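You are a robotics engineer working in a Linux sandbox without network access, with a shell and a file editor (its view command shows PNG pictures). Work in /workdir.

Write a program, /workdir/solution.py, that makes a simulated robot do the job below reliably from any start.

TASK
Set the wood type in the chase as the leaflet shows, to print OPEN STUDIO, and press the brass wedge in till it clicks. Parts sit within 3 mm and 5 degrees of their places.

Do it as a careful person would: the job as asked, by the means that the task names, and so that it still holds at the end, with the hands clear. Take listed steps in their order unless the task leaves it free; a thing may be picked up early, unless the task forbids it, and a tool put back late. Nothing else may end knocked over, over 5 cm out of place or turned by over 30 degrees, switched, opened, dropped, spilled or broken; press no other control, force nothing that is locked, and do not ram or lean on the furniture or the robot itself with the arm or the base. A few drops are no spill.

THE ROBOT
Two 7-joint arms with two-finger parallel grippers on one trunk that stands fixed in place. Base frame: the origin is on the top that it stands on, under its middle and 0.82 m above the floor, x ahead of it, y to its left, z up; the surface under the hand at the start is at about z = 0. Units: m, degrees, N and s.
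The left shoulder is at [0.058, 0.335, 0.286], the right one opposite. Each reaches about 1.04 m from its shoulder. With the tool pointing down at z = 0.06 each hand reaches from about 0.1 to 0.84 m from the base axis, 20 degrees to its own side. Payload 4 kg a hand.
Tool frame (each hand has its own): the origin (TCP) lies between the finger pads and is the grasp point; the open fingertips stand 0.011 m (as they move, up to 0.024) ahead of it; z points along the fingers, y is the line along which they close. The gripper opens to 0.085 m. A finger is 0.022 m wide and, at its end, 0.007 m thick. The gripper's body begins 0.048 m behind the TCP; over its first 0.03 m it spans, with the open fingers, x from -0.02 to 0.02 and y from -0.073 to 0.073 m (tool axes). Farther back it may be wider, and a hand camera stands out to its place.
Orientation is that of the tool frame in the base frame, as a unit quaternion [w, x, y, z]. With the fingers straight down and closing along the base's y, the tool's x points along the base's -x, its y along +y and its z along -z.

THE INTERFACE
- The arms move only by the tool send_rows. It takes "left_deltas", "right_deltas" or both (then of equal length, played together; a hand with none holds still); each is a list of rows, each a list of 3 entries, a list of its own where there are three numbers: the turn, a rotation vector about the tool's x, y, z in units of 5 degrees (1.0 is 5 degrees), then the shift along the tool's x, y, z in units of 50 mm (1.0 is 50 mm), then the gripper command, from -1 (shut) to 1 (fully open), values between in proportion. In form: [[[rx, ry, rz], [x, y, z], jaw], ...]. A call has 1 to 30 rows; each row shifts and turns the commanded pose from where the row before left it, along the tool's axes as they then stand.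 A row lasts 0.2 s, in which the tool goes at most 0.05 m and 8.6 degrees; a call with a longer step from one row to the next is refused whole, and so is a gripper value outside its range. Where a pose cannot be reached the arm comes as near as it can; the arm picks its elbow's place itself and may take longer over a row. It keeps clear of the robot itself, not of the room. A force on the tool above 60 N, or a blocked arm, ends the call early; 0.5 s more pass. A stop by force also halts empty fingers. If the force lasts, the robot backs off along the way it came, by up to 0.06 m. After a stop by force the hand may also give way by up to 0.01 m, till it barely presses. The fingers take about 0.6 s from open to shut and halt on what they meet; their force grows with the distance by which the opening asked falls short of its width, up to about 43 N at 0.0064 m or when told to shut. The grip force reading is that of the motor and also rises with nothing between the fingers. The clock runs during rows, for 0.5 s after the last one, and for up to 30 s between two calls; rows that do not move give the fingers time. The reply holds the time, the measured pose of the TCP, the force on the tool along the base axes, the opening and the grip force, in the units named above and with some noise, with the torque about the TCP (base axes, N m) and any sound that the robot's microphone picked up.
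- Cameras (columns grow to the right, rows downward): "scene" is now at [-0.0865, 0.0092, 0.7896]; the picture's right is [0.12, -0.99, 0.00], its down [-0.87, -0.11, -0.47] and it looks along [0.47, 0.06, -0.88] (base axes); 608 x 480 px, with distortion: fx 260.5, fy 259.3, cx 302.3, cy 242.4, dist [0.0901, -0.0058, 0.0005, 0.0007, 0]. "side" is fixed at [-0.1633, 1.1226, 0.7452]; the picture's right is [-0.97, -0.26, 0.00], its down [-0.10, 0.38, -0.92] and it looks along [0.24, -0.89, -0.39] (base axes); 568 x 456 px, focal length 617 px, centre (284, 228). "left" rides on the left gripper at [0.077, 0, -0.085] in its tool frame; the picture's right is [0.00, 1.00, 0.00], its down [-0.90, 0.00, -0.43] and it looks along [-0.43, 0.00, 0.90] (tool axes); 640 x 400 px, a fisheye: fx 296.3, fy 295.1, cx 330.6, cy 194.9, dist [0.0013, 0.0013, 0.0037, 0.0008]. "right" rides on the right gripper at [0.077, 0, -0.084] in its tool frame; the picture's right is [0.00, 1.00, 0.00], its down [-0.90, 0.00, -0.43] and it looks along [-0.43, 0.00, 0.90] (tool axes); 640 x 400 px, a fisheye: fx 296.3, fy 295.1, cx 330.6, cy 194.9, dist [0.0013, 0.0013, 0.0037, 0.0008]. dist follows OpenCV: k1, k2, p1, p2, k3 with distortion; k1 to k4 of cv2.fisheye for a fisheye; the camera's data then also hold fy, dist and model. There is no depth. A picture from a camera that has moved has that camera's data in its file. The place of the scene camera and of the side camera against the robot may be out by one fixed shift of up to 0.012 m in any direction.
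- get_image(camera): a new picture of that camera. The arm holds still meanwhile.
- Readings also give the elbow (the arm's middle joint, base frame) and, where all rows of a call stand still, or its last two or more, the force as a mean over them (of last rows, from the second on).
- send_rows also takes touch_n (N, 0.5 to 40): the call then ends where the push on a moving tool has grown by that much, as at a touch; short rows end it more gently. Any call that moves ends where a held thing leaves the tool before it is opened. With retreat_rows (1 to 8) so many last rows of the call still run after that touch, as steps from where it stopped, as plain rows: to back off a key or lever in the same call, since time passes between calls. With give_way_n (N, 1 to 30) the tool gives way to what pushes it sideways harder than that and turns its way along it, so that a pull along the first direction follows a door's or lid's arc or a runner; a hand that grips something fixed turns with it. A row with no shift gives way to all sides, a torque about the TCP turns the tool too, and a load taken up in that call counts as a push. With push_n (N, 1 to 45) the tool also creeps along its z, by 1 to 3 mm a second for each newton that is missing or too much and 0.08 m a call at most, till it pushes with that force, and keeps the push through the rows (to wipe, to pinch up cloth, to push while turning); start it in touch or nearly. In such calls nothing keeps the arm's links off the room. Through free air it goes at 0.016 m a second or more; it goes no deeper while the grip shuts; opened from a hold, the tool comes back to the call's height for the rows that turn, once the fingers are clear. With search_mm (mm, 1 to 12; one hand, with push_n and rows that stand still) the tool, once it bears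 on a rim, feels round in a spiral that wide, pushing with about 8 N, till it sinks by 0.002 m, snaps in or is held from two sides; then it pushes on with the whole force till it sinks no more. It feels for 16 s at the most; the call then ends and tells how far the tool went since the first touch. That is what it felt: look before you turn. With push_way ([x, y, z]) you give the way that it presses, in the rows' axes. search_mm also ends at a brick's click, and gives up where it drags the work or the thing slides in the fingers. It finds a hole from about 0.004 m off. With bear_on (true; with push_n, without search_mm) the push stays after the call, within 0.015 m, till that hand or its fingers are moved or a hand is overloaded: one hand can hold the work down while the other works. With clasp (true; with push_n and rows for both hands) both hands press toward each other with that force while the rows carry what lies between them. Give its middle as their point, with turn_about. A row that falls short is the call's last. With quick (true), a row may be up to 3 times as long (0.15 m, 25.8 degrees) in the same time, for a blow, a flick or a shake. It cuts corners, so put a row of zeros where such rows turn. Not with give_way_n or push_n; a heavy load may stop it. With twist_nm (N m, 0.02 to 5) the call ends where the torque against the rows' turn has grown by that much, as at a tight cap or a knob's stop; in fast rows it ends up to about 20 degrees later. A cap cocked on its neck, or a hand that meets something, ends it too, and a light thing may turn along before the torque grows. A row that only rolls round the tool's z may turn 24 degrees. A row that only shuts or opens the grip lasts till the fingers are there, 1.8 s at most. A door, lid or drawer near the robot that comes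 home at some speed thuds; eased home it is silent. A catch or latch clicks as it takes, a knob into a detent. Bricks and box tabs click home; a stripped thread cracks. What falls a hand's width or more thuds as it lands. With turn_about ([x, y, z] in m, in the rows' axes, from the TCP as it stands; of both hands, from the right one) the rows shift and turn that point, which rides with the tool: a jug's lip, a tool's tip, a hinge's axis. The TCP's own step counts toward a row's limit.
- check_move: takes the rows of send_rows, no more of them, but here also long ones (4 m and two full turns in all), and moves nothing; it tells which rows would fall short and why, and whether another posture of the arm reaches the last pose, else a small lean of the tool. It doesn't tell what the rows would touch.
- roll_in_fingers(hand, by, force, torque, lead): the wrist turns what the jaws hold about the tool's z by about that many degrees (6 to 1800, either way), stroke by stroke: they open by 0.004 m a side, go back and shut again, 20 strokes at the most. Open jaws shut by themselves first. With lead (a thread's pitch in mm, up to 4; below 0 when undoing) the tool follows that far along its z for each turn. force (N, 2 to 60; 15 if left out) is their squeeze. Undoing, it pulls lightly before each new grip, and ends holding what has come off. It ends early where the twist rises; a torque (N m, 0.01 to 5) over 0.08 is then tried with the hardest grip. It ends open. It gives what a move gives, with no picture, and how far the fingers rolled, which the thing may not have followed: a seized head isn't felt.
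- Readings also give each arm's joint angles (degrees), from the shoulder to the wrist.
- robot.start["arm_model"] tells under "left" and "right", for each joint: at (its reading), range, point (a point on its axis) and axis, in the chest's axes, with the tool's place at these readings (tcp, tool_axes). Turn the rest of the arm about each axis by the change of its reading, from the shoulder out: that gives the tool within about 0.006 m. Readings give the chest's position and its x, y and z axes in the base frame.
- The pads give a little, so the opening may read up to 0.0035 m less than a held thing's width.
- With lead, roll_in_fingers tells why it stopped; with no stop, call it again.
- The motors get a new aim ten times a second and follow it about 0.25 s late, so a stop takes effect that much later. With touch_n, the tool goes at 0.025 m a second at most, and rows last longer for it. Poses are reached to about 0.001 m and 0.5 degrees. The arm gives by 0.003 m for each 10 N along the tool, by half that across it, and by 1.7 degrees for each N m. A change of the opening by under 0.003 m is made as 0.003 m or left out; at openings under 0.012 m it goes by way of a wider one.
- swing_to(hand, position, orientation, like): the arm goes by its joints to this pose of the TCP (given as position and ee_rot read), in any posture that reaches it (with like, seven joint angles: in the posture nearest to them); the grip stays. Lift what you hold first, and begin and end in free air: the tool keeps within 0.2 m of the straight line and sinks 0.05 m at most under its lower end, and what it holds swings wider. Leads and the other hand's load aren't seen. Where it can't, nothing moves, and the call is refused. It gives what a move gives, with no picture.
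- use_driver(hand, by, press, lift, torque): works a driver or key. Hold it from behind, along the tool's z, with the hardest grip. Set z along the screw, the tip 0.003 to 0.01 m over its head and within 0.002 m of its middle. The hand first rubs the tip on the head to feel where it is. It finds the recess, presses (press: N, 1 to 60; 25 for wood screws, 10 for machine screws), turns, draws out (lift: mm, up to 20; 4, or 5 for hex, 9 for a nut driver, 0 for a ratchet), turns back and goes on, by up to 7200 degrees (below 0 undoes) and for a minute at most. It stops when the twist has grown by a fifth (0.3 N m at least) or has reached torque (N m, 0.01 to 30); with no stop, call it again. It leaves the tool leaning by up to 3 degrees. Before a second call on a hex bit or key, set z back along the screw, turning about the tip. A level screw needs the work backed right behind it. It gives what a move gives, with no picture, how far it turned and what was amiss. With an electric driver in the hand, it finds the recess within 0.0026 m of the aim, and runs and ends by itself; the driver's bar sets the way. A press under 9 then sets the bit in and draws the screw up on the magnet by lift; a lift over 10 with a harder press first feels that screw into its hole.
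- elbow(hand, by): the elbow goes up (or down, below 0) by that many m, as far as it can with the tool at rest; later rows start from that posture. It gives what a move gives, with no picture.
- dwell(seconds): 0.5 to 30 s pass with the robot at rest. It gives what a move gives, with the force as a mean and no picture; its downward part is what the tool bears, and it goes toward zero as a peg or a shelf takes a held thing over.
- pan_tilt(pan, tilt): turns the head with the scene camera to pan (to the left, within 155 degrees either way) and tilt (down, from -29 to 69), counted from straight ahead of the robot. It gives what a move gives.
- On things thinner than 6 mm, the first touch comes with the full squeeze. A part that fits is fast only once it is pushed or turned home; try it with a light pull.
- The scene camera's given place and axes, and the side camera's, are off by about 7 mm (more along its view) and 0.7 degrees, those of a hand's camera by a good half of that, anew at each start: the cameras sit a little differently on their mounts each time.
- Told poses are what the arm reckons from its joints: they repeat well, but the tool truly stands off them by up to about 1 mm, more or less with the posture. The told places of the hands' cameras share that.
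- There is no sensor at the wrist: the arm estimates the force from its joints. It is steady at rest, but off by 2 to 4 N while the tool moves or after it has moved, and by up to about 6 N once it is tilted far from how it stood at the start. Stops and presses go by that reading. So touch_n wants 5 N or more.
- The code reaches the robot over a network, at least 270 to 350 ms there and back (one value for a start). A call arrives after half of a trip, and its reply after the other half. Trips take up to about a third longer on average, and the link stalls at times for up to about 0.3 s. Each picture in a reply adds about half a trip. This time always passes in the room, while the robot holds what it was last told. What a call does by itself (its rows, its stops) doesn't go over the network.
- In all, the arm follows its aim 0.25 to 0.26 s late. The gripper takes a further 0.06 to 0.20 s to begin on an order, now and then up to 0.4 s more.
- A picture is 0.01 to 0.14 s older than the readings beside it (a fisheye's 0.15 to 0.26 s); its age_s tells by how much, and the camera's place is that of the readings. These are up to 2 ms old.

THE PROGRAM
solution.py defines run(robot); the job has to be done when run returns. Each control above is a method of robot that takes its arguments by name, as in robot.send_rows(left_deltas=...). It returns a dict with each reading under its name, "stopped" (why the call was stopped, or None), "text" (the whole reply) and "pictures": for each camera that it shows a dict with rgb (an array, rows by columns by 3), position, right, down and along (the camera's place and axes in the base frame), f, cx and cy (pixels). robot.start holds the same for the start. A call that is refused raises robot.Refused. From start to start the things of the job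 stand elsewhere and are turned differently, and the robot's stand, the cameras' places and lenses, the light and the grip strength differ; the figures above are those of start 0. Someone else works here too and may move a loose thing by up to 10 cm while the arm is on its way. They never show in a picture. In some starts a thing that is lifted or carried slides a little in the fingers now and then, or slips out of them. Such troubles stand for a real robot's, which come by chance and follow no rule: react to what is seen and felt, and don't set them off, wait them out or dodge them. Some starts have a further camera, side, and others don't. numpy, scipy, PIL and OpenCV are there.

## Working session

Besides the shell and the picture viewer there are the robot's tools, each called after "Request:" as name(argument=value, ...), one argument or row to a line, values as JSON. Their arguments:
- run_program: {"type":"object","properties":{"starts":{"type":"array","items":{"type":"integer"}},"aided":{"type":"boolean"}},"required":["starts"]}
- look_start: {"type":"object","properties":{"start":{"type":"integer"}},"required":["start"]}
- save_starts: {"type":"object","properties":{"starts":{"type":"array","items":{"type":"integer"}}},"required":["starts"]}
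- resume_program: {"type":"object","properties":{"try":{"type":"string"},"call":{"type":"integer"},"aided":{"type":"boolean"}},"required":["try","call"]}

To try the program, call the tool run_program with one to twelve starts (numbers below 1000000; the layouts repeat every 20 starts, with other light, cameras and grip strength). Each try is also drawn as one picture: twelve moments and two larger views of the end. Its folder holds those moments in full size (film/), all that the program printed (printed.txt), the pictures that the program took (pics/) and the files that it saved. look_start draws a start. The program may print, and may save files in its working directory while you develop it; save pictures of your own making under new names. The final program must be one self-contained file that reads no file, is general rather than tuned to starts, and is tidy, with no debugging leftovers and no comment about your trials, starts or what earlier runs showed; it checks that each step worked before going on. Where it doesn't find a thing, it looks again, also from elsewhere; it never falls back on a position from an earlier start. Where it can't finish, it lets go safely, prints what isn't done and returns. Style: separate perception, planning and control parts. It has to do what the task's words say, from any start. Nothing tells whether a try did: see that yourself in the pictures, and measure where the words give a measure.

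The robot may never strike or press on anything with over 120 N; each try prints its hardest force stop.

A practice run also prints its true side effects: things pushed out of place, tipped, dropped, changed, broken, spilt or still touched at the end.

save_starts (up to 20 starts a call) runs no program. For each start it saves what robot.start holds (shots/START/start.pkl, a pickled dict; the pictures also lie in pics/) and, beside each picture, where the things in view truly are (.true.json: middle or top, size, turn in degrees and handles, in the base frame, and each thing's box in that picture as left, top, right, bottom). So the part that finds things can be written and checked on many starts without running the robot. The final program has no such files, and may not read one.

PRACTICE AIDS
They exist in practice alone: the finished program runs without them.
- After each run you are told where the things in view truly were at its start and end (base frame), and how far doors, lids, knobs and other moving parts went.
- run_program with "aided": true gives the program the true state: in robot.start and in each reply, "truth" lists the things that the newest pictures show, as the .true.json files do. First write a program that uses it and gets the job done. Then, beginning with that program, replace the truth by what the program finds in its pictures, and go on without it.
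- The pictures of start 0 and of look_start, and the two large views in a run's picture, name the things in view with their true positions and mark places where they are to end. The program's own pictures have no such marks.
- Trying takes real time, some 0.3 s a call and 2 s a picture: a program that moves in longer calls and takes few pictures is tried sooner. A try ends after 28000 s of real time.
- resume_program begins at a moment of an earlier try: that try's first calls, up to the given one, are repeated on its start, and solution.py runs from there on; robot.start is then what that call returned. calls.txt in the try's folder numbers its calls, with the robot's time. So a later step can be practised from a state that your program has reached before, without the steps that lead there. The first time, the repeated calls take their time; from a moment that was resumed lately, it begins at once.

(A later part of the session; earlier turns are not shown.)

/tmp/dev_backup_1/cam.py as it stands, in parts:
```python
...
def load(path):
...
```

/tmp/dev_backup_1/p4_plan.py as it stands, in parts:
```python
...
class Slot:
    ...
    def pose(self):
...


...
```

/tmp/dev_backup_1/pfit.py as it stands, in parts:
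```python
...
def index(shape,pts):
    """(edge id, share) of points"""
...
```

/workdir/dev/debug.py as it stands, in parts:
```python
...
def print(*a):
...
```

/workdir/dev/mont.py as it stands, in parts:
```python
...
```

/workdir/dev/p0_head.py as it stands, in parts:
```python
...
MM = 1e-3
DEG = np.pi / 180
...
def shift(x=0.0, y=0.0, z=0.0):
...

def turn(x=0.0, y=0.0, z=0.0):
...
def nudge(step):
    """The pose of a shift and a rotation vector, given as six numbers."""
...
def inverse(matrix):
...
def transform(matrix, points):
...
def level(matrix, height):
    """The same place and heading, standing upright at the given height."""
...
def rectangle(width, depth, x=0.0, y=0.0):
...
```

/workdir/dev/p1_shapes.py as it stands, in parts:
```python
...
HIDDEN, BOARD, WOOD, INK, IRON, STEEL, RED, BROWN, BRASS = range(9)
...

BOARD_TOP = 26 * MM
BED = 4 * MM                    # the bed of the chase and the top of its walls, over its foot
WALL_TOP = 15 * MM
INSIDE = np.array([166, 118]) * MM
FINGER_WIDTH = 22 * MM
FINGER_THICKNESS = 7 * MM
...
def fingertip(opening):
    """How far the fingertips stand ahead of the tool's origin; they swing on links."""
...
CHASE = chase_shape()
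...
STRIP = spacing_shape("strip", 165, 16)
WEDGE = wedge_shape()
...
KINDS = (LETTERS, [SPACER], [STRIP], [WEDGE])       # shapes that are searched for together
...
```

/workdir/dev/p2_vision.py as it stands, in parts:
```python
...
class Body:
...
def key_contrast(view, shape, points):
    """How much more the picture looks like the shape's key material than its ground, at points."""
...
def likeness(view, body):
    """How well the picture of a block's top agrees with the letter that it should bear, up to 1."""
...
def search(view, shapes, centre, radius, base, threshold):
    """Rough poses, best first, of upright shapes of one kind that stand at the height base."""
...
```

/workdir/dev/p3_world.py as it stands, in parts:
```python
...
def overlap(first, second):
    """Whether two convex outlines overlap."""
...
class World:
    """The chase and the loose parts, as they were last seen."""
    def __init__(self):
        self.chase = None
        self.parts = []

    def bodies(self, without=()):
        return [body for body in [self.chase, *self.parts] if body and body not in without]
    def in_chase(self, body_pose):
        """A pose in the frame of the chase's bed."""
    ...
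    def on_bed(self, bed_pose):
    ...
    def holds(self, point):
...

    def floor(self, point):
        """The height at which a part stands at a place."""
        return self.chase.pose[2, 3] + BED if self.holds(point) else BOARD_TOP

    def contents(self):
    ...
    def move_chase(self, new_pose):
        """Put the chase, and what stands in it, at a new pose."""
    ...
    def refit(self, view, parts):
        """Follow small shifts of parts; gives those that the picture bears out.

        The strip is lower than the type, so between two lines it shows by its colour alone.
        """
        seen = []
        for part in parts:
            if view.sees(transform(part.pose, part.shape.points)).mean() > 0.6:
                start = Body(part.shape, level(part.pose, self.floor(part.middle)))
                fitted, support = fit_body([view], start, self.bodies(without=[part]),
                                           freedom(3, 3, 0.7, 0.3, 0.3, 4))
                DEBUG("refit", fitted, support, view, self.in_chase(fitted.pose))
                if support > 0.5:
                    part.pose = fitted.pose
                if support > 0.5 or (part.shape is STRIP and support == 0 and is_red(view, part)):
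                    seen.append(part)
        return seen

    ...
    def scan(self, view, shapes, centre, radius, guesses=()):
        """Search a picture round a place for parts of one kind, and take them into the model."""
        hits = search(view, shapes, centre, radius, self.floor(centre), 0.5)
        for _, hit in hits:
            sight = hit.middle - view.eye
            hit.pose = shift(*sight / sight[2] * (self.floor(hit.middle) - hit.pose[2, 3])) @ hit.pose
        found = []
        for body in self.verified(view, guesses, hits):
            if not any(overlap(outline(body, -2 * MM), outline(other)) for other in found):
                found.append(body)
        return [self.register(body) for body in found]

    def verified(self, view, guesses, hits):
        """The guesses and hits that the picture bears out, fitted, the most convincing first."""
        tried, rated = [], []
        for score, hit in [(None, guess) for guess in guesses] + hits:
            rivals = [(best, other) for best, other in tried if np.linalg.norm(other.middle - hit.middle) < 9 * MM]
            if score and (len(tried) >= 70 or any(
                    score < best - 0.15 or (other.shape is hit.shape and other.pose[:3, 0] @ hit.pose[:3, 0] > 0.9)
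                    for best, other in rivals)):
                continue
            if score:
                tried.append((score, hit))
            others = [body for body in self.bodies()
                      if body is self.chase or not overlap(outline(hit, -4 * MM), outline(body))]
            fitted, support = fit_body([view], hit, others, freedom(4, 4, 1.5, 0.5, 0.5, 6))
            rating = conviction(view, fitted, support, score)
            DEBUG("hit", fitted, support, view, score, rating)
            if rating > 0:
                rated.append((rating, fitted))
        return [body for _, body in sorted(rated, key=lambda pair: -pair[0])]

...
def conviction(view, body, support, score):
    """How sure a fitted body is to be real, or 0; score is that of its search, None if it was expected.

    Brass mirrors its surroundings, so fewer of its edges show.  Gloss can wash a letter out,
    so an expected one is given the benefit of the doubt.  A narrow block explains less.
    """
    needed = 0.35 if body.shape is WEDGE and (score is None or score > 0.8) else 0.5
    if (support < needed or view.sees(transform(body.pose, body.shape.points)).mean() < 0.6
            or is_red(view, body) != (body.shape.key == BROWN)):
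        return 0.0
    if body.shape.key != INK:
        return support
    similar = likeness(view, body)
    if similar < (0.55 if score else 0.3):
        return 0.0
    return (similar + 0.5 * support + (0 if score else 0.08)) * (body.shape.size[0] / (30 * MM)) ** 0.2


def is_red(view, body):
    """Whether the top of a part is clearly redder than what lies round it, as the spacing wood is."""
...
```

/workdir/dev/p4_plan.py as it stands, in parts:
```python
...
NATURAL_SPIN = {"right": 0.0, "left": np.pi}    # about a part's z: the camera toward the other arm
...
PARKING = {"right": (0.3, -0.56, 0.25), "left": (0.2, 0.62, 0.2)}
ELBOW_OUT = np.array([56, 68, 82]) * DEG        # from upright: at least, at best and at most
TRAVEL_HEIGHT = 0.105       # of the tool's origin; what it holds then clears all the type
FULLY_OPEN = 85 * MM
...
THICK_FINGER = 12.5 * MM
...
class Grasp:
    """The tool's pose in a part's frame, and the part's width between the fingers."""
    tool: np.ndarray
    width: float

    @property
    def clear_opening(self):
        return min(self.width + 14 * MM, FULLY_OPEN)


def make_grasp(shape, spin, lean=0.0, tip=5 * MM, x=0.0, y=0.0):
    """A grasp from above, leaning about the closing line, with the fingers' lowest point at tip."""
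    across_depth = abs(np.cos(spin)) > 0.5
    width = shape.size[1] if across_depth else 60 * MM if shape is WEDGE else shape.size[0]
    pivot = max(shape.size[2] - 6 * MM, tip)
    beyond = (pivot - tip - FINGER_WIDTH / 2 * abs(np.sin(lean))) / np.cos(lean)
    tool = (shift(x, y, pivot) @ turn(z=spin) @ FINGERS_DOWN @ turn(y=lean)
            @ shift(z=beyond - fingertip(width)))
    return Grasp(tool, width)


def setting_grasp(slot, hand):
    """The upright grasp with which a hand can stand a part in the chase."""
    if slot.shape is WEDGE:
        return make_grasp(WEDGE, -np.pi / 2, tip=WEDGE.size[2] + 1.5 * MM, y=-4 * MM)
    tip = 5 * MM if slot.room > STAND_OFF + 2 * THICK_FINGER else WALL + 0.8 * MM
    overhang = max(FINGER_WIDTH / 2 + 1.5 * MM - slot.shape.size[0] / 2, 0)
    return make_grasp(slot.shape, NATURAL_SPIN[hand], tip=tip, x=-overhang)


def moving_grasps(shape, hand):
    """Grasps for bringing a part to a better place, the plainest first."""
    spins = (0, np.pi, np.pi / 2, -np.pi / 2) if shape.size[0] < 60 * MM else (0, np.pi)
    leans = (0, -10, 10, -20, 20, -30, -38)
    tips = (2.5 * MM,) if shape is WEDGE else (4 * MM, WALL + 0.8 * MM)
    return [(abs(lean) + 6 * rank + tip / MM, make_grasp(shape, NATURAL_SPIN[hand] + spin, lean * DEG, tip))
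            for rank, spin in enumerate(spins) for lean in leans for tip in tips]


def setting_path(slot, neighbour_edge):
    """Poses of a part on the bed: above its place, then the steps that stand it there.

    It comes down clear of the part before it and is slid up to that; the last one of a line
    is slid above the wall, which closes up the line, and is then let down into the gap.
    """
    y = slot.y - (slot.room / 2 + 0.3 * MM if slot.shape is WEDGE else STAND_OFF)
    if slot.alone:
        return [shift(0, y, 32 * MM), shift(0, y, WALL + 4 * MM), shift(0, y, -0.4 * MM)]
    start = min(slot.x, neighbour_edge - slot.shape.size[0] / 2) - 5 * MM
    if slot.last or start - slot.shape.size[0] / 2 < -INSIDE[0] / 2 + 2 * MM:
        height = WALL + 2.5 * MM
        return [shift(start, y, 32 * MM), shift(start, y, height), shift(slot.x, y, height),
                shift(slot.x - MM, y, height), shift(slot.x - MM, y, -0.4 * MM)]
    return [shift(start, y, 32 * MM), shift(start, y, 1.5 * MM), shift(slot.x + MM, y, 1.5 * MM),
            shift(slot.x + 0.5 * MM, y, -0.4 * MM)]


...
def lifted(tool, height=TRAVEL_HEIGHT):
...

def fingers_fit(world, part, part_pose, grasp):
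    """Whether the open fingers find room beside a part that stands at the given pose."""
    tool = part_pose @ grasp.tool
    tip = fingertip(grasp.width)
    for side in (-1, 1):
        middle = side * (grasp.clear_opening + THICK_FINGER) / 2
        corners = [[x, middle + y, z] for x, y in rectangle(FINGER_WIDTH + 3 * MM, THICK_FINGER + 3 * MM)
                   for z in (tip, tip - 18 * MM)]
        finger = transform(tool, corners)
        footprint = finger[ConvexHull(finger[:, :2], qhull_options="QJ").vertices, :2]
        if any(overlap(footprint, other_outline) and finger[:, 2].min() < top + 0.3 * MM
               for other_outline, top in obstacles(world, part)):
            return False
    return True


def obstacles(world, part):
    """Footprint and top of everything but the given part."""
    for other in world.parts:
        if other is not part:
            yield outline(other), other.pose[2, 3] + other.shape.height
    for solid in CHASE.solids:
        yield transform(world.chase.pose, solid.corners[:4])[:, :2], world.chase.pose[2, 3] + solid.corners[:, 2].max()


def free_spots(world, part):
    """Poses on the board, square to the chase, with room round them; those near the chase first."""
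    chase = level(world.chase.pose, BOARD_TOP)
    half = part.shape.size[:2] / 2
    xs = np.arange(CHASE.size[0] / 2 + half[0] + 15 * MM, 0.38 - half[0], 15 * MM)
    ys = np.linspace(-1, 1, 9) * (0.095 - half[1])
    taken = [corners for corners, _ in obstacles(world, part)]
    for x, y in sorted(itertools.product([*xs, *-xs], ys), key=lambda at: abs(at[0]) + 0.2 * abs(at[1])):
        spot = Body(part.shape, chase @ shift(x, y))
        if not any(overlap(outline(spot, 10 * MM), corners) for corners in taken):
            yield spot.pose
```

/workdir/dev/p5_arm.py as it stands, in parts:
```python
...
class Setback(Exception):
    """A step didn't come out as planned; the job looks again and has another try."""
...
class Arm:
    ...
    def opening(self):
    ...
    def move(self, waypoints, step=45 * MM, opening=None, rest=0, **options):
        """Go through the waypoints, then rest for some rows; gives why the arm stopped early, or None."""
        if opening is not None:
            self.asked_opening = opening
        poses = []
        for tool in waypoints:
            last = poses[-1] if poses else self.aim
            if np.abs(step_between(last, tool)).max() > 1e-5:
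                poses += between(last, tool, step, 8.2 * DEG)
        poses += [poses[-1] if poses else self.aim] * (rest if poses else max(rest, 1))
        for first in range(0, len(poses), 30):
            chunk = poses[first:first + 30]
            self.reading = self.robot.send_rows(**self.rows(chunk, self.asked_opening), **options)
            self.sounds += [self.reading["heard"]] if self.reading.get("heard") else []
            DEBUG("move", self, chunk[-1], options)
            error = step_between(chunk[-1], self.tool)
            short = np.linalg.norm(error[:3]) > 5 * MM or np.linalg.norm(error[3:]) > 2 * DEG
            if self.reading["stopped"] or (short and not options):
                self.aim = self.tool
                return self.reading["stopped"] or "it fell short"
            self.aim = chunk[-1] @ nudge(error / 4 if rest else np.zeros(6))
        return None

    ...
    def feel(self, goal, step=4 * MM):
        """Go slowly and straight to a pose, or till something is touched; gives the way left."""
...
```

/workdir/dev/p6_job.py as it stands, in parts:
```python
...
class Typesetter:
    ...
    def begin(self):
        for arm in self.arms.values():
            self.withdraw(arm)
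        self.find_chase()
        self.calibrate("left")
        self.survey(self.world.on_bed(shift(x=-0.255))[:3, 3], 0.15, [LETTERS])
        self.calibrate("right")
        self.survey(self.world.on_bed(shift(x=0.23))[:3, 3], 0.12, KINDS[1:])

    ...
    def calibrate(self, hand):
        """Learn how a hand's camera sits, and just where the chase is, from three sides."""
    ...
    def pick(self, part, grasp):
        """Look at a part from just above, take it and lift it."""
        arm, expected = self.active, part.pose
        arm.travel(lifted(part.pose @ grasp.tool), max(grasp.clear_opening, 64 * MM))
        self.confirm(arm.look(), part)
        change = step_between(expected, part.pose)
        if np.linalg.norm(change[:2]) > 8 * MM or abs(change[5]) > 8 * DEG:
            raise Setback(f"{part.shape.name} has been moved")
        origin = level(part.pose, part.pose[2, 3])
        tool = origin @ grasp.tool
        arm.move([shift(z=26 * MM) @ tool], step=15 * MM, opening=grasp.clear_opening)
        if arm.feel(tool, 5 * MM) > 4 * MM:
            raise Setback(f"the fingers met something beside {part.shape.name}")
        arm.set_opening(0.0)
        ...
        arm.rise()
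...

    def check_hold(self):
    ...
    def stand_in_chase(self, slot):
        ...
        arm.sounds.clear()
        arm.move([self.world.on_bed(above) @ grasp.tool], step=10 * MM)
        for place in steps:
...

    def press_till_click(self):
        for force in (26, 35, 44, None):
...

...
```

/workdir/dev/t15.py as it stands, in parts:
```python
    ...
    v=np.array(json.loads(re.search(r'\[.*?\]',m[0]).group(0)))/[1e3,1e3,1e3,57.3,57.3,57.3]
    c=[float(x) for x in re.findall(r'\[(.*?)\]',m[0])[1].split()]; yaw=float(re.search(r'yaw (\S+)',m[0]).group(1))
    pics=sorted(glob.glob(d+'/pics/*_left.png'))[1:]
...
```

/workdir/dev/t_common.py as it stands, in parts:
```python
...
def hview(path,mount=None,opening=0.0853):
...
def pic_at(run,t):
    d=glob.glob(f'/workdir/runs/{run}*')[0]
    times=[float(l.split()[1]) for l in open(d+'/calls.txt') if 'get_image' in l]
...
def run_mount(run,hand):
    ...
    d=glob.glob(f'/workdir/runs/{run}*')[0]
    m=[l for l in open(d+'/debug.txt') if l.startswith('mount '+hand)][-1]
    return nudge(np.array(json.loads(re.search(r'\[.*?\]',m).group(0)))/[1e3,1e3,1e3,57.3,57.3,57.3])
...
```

```bash
cd /workdir; grep get_image runs/014_start22/calls.txt | tail -2 | cut -c1-30;  grep get_image runs/014_start26/calls.txt | tail -3 | cut -c1-30; grep get_image runs/014_start25/calls.txt | awk '{printf "%s ", $2}'
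```

```text
216 339.9 s get_image
221 347.5 s get_image
85 138.9 s get_image
91 150.5 s get_image
95 154.3 s get_image
33.9 57.4 64.3 71.5 75.3 94.4 97.8 102.7 106.6 111.4 121.7 132.5 140.6 152.5 165.6 177.9 185.7 188.1 208.6 218.2 229.2 236.7 241.2 251.6 260.3 269.3 280.3 288.2 291.9 301.9 314.2 322.1 326.5 335.7 345.4 352.9 358.1 369.4 378.6 390.5 395.7 398.9 403.0 405.9 412.6 420.7 424.0 443.2 450.6 461.2 473.9 481.7 484.3 491.0 493.7 500.3 502.9 509.8 512.4 519.4 526.3 538.8 549.4 557.0 559.6 566.2 588.0 599.0 607.6 616.5 627.4 635.7 640.9 646.2 652.3 664.3 669.8 674.9 680.3 685.4 690.9 696.1 701.9 707.0 
```

```bash
cd /workdir/dev; python3 mont.py 3 0.8 40,0,600,400 014_start22:347 014_start26:150 014_start25:390 014_start25:395 014_start25:640 014_start25:680
```

```text
(no output)
```

View /workdir/pics/v.png

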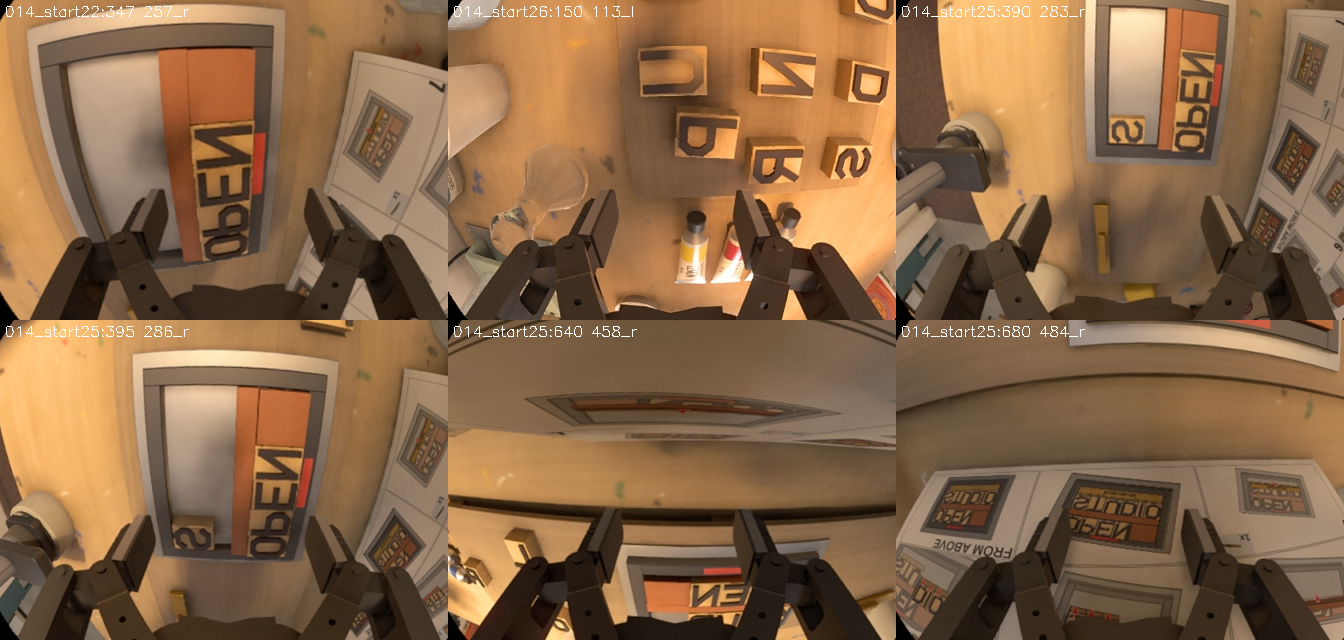

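```bash
cd /workdir/dev; python3 - <<'E'
s=open('p1_shapes.py').read()
s=s.replace('''BOARD_TOP = 26 * MM
''','''BOARD_SIZE = np.array([780, 220]) * MM       # the chase starts in its middle
BOARD_TOP = 26 * MM
''')
open('p1_shapes.py','w').write(s)

s=open('p3_world.py').read()
s=s.replace('''        self.chase = None
        self.parts = []
''','''        self.chase = None
        self.board = None
        self.parts = []
''')
s=s.replace('''    def floor(self, point):
        """The height at which a part stands at a place."""
        return self.chase.pose[2, 3] + BED if self.holds(point) else BOARD_TOP
''','''    def on_board(self, point):
        return (np.abs(transform(inverse(self.board), point)[:2]) < BOARD_SIZE / 2 - 3 * MM).all()

    def floor(self, point):
        """The height at which a part stands at a place."""
        return self.chase.pose[2, 3] + BED if self.holds(point) else BOARD_TOP

    def has_room(self, body):
        """Whether a body could stand where it seems to: on the board, and not in a wall of the chase."""
        corners = transform(self.in_chase(body.pose), np.c_[rectangle(*body.shape.size[:2]), np.zeros(4)])[:, :2]
        if self.holds(body.middle):
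            return (np.abs(corners) < INSIDE / 2 + 3 * MM).all()
        return self.on_board(body.middle) and not overlap(corners, rectangle(*INSIDE + 24 * MM))
''')
s=s.replace('''        found = []
        for body in self.verified(view, guesses, hits):''','''        found = []
        for body in self.verified(view, guesses, [hit for hit in hits if self.on_board(hit[1].middle)]):''')
s=s.replace('''            rating = conviction(view, fitted, support, score)
''','''            rating = conviction(view, fitted, support, score) if self.has_room(fitted) else 0.0
''')
s=s.replace('''(part.shape is STRIP and support == 0 and is_red(view, part))''','''(part.shape.key == BROWN and is_red(view, part))''')
s=s.replace('''        The strip is lower than the type, so between two lines it shows by its colour alone.''','''        Spacing wood is lower than the type, so when it is hemmed in it shows by its colour alone.''')
s=s.replace('''    if body.shape.key != INK:
        return support
    similar = likeness(view, body)
    if similar < (0.55 if score else 0.3):
        return 0.0
    return (similar + 0.5 * support + (0 if score else 0.08)) * (body.shape.size[0] / (30 * MM)) ** 0.2
''','''    benefit = 0.0 if score else 0.08
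    if body.shape.key != INK:
        return support + benefit
    similar = likeness(view, body)
    if similar < (0.6 if score else 0.3) or (score and body.shape.name == "I" and not stroke_ends(view, body)):
        return 0.0
    return (similar + 0.5 * support + benefit) * (body.shape.size[0] / (30 * MM)) ** 0.2


def stroke_ends(view, body):
    """Whether a supposed I is a dark bar all along and no more, unlike an edge, a gap or a shadow."""
    points = np.array([[(x, y, 0) for x in (-5, 0, 5)] for y in (-27, -12, 0, 12, 27)]) * MM
    shade = key_contrast(view, body.shape, transform(body.pose, points + [0, 0, body.shape.height - 1.5 * MM]))
    darker = shade[:, 1] - np.maximum(shade[:, 0], shade[:, 2])
    return darker[1:4].min() > 0.08 and darker[[0, 4]].max() < 0.5 * darker[1:4].mean()
''')
open('p3_world.py','w').write(s)

s=open('p4_plan.py').read()
s=s.replace("np.array([56, 68, 82])","np.array([60, 71, 84])")
s=s.replace('''    """The tool's pose in a part's frame, and the part's width between the fingers."""
    tool: np.ndarray
    width: float

    @property
    def clear_opening(self):
        return min(self.width + 14 * MM, FULLY_OPEN)


def make_grasp(shape, spin, lean=0.0, tip=5 * MM, x=0.0, y=0.0):''','''    """The tool's pose in a part's frame, the part's width between the fingers, and their opening."""
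    tool: np.ndarray
    width: float
    clear_opening: float


def make_grasp(shape, spin, lean=0.0, tip=5 * MM, x=0.0, y=0.0, play=14 * MM):''')
s=s.replace("    return Grasp(tool, width)\n","    return Grasp(tool, width, width + play)\n")
old=s[s.index('def moving_grasps'):s.index('def setting_path')]
s=s.replace(old,'''def moving_grasps(shape, hand):
    """Grasps for bringing a part to a better place, each with a cost; the plainest cost least."""
    spins = (0, np.pi, np.pi / 2, -np.pi / 2) if shape.size[0] < 60 * MM else (0, np.pi)
    leans = (0, -10, 10, -20, 20, -30, -38)
    tips = (2.5,) if shape is WEDGE else (4, 11.8)
    for (rank, spin), lean, tip, aside, play in itertools.product(
            enumerate(spins), leans, tips, (0, -4, 4, -8, 8, -12, 12), (14, 5)):
        direction = np.abs([np.cos(spin), np.sin(spin)])
        if abs(aside) * MM < direction @ shape.size[:2] / 2 - 2 * MM:
            yield (abs(lean) + 6 * rank + tip + 2 * abs(aside) - 3 * play,
                   make_grasp(shape, NATURAL_SPIN[hand] + spin, lean * DEG, tip * MM,
                              *direction * aside * MM, play * MM))


''')
old=s[s.index('def fingers_fit'):s.index('def obstacles')]
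s=s.replace(old,'''def fingers_fit(world, part, part_pose, grasp):
    """Whether the open fingers find room beside a part that stands at the given pose."""
    tool = part_pose @ grasp.tool
    tip = fingertip(grasp.width)
    near = [(corners, top) for corners, top in obstacles(world, part)
            if overlap(corners, rectangle(0.13, 0.13, *tool[:2, 3]))]
    for side, (thickness, back) in itertools.product((-1, 1), ((FINGER_THICKNESS + MM, 0), (THICK_FINGER, 12 * MM))):
        middle = side * (grasp.clear_opening + thickness) / 2
        corners = [[x, middle + y, z] for x, y in rectangle(FINGER_WIDTH + 3 * MM, thickness + 2 * MM)
                   for z in (tip - back, tip - back - 10 * MM)]
        finger = transform(tool, corners)
        footprint = finger[ConvexHull(finger[:, :2], qhull_options="QJ").vertices, :2]
        if any(finger[:, 2].min() < top + 0.3 * MM and overlap(footprint, other) for other, top in near):
            return False
    return True


''')
s=s.replace('''    chase = level(world.chase.pose, BOARD_TOP)
    half = part.shape.size[:2] / 2
    xs = np.arange(CHASE.size[0] / 2 + half[0] + 15 * MM, 0.38 - half[0], 15 * MM)
    ys = np.linspace(-1, 1, 9) * (0.095 - half[1])
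''','''    half = part.shape.size[:2] / 2
    xs = np.arange(CHASE.size[0] / 2 + half[0] + 15 * MM, BOARD_SIZE[0] / 2 - half[0] - 10 * MM, 15 * MM)
    ys = np.linspace(-1, 1, 9) * (BOARD_SIZE[1] / 2 - half[1] - 15 * MM)
''')
s=s.replace("spot = Body(part.shape, chase @ shift(x, y))","spot = Body(part.shape, world.board @ shift(x, y))")
open('p4_plan.py','w').write(s)

s=open('p5_arm.py').read()
s=s.replace("nudge(error / 4 if rest else np.zeros(6))","nudge(error / 2 if rest and not options else np.zeros(6))")
open('p5_arm.py','w').write(s)

s=open('p6_job.py').read()
s=s.replace('''        self.calibrate("left")
''','''        self.calibrate("left")
        self.world.board = level(self.world.chase.pose, BOARD_TOP)
''')
s=s.replace("arm.move([shift(z=26 * MM) @ tool], step=15 * MM, opening=grasp.clear_opening)","arm.move([shift(z=26 * MM) @ tool], step=15 * MM, opening=grasp.clear_opening, rest=1)")
old=s[s.index('        arm.move([self.world.on_bed(above) @ grasp.tool], step=10 * MM)'):s.index('        if slot.shape is WEDGE:\n            self.press_till')]
s=s.replace(old,'''        arm.move([self.world.on_bed(above) @ grasp.tool], step=10 * MM, rest=1)
        for place in steps:
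            tight = place is steps[-1] and (slot.alone or slot.last)
            if not any(self.ease_to(shift(x=aside * MM) @ place) for aside in ((0, 1.4, -1.4, 2.8, -2.8) if tight else (0,))):
                raise Setback(f"{part.shape.name} met something on its way into the chase")
''')
s=s.replace('''    def press_till_click''','''    def ease_to(self, place):
        """Take the part that is held to a pose on the bed; if it is stopped short, it comes back."""
        arm, before = self.active, self.active.aim
        goal = self.world.on_bed(place) @ self.load.grasp.tool
        if before[2, 3] > goal[2, 3] + 5 * MM and np.linalg.norm((goal - before)[:2, 3]) > MM:
            arm.move([lifted(goal, before[2, 3])], step=4 * MM, rest=1)
        way_left = arm.feel(goal)
        self.check_hold()
        if way_left < (6 * MM if self.load.part.shape is WEDGE else 4 * MM):
            return True
        arm.move([before], step=5 * MM)
        return False

    def press_till_click''')
open('p6_job.py','w').write(s)
E
./build.sh; cat > t18.py <<'E'
from t_common import *
import re
# false positives and misses in all high views of some runs
for run in sys.argv[1:]:
    d=glob.glob(f'/workdir/runs/{run}*')[0]
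    m=[l for l in open(d+'/debug.txt') if l.startswith('mount right')][0]
    c=[float(x) for x in re.findall(r'\[(.*?)\]',m)[1].split()]; yaw=float(re.search(r'yaw (\S+)',m).group(1))
    for p in sorted(glob.glob(d+'/pics/*t.png'))[2:]:
        v=hview(p,run_mount(run,'left' if 'left' in p else 'right'))
        if v.tool[2,3]<0.18: continue
        w=World(); w.move_chase(shift(*np.array(c)*MM)@turn(z=yaw*DEG)); w.board=w.chase.pose.copy(); t=time.time()
        f=[b for k in KINDS for b in w.scan(v,k,v.tool[:3,3],.2)]
        print(os.path.basename(p)[:5],np.round(v.tool[:2,3],2),f'{time.time()-t:.0f}s',' '.join(sorted(b.shape.name[:3]+(str(np.round(w.in_chase(b.pose)[:2,3]*1e3).astype(int)).replace(' ',',') if b.shape.name=='I' else '') for b in f)))
E
python3 t18.py 014_start25 014_start26 014_start22 013_start8
```

```text
049_l [0.29 0.33] 3s D E I[-155,,,-2] L N O O P R S T U
073_r [ 0.27 -0.13] 2s spa str wed
283_r [0.24 0.04] 3s E N O P S spa str
296_r [0.28 0.1 ] 3s E L N O P S U spa
307_r [0.28 0.1 ] 3s E I[-144,,,,1] N O P S U spa
318_l [0.29 0.31] 3s D I[-155,,,-1] I[-265,,,66] I[-265,,-72] L O R T U
462_r [0.44 0.15] 3s D E I[-155,,,-1] L N U
473_r [0.46 0.02] 3s E N O P U str
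481_r [0.46 0.01] 3s E N O P U str
488_r [0.47 0.02] 3s E N O P str
495_r [0.47 0.02] 3s E N O P U str
502_r [0.47 0.03] 3s E N O P U str
053_l [0.28 0.24] 3s D E I[-155,,,,2] L N O O P R S T U
079_r [ 0.3  -0.22] 2s L spa str wed
118_l [0.35 0.33] 2s D L N O P R S U
047_l [0.27 0.32] 3s D E I[-156,,,,1] L N O O P R S T U
074_r [ 0.29 -0.13] 2s L L spa str wed
044_l [0.26 0.37] 3s D E I[-157,,,-1] L N O O P R S T U
064_r [ 0.25 -0.08] 2s L L spa str wed
086_l [0.26 0.33] 3s D E I[-156,,,-1] L N O O P R S T U
417_r [0.25 0.  ] 3s E O P S T U wed
498_r [0.22 0.2 ] 4s D E I[-149,,,,0] I[-173,,-18] I[-210,,,71] N O P S T U spa
513_l [0.25 0.3 ] 3s L O R spa
519_l [0.26 0.12] 4s E I[-151,,,-1] N O P S T spa str
584_r [0.25 0.15] 4s D E I[-44,-18] N O O P S T U spa str
586_r [0.26 0.15] 3s D E I[-44,-18] N O O P S T U spa
592_l [0.26 0.36] 1s L R
600_l [ 0.25 -0.12] 2s L O S wed
```

```bash
cd /workdir; ls; ls dev; wc -l dev/p*.py solution.py; cat dev/build.sh; cat dev/debug.py
```

```text
dev
pics
runs
shots
solution.py
start0
summ.py
base.py
brief.sh
build.sh
cal1.py
cam.py
debug.py
e1.py
e2.py
e3.py
e4.py
e5.py
e6.py
emu.py
geom.py
gl.py
m004.pkl
mont.py
p0_head.py
p1_shapes.py
p2_vision.py
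p3_world.py
p4_plan.py
p5_arm.py
p6_job.py
pfit.py
rep.sh
t1.py
t10.py
t11.py
t12.py
t13.py
t14.py
t15.py
t16.py
t17.py
t18.py
t2.py
t3.py
t4.py
t6.py
t7.py
t8.py
t9.py
t_common.py
x004.pkl
    78 dev/p0_head.py
   156 dev/p1_shapes.py
   287 dev/p2_vision.py
   224 dev/p3_world.py
   266 dev/p4_plan.py
   139 dev/p5_arm.py
   421 dev/p6_job.py
    43 dev/pfit.py
  1608 solution.py
  3222 total
#!/bin/bash
cd /workdir/dev
if [ "$1" = final ]; then cat p[0-9]_*.py | grep -v '^ *DEBUG(' > ../solution.py; else cat p[0-9]_*.py debug.py > ../solution.py; fi
python3 -c "import sys; sys.dont_write_bytecode=True; sys.path.insert(0,'/workdir'); import solution"


def DEBUG(kind, *a):
    f = lambda T: f"[{T[0,3]*1e3:.1f} {T[1,3]*1e3:.1f} {T[2,3]*1e3:.1f}] yaw {heading(T)/DEG:.2f} tilt {tilt(T)/DEG:.1f}"
    g = lambda v: str(np.round(np.array(v) * [1e3, 1e3, 1e3, 57.3, 57.3, 57.3], 1).tolist())
    if kind == "move":
        arm, goal, opt = a
        r = arm.reading
        extra = {k: v for k, v in r.items() if not k.startswith(("left", "right", "chest", "head", "text", "clock", "pictures", "stopped", "truth"))}
        e = (arm.tool[:3, 3] - goal[:3, 3]) * 1e3
        s = f"{r['clock']} {arm.hand[0]} {np.round(arm.tool[:3,3]*1e3,1).tolist()} e{np.round(e,1).tolist()} F{r[arm.hand+'_wrist_force']} w{arm.opening*1e3:.1f} {opt or ''} {str(r['stopped'] or '')[:110]} {extra or ''} J{[round(j) for j in r[arm.hand+'_joint angles']]} E{[round(j,2) for j in r[arm.hand+'_elbow']]}"
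    elif kind == "check":
        s = f"{a[0]} {a[1][:200]}"
    elif kind == "chase":
        s = f"{f(a[0].pose)} s{a[1]:.2f}"
    elif kind == "hit":
        if a[1] < 0.3: return
        s = f"{a[0].shape.name} {f(a[0].pose)} s{a[1]:.2f} ncc{a[3] or 0:.2f} r{a[4]:.2f}"
    elif kind == "held":
        if a[4] and a[1] < 0.5: return
        s = f"{a[0].shape.name} {g(a[3])} s{a[1]:.2f} #{a[4]}"
    elif kind == "refit":
        s = f"{a[0].shape.name} {f(a[3])} s{a[1]:.2f}"
    elif kind == "mount":
        s = f"{a[0]} {g(step_between(np.eye(4), a[1]))} {f(a[2].pose)} s{a[3]:.2f}"
    elif kind == "inspect":
        s = f"{a[0].shape.name} {f(a[1])}"
    else:
        s = " ".join(str(x) for x in a)
    with open("debug.txt", "a") as out:
        out.write(f"{kind} {s}\n")


import builtins
def print(*a):
    builtins.print(*a)
    DEBUG("##", *a)
```

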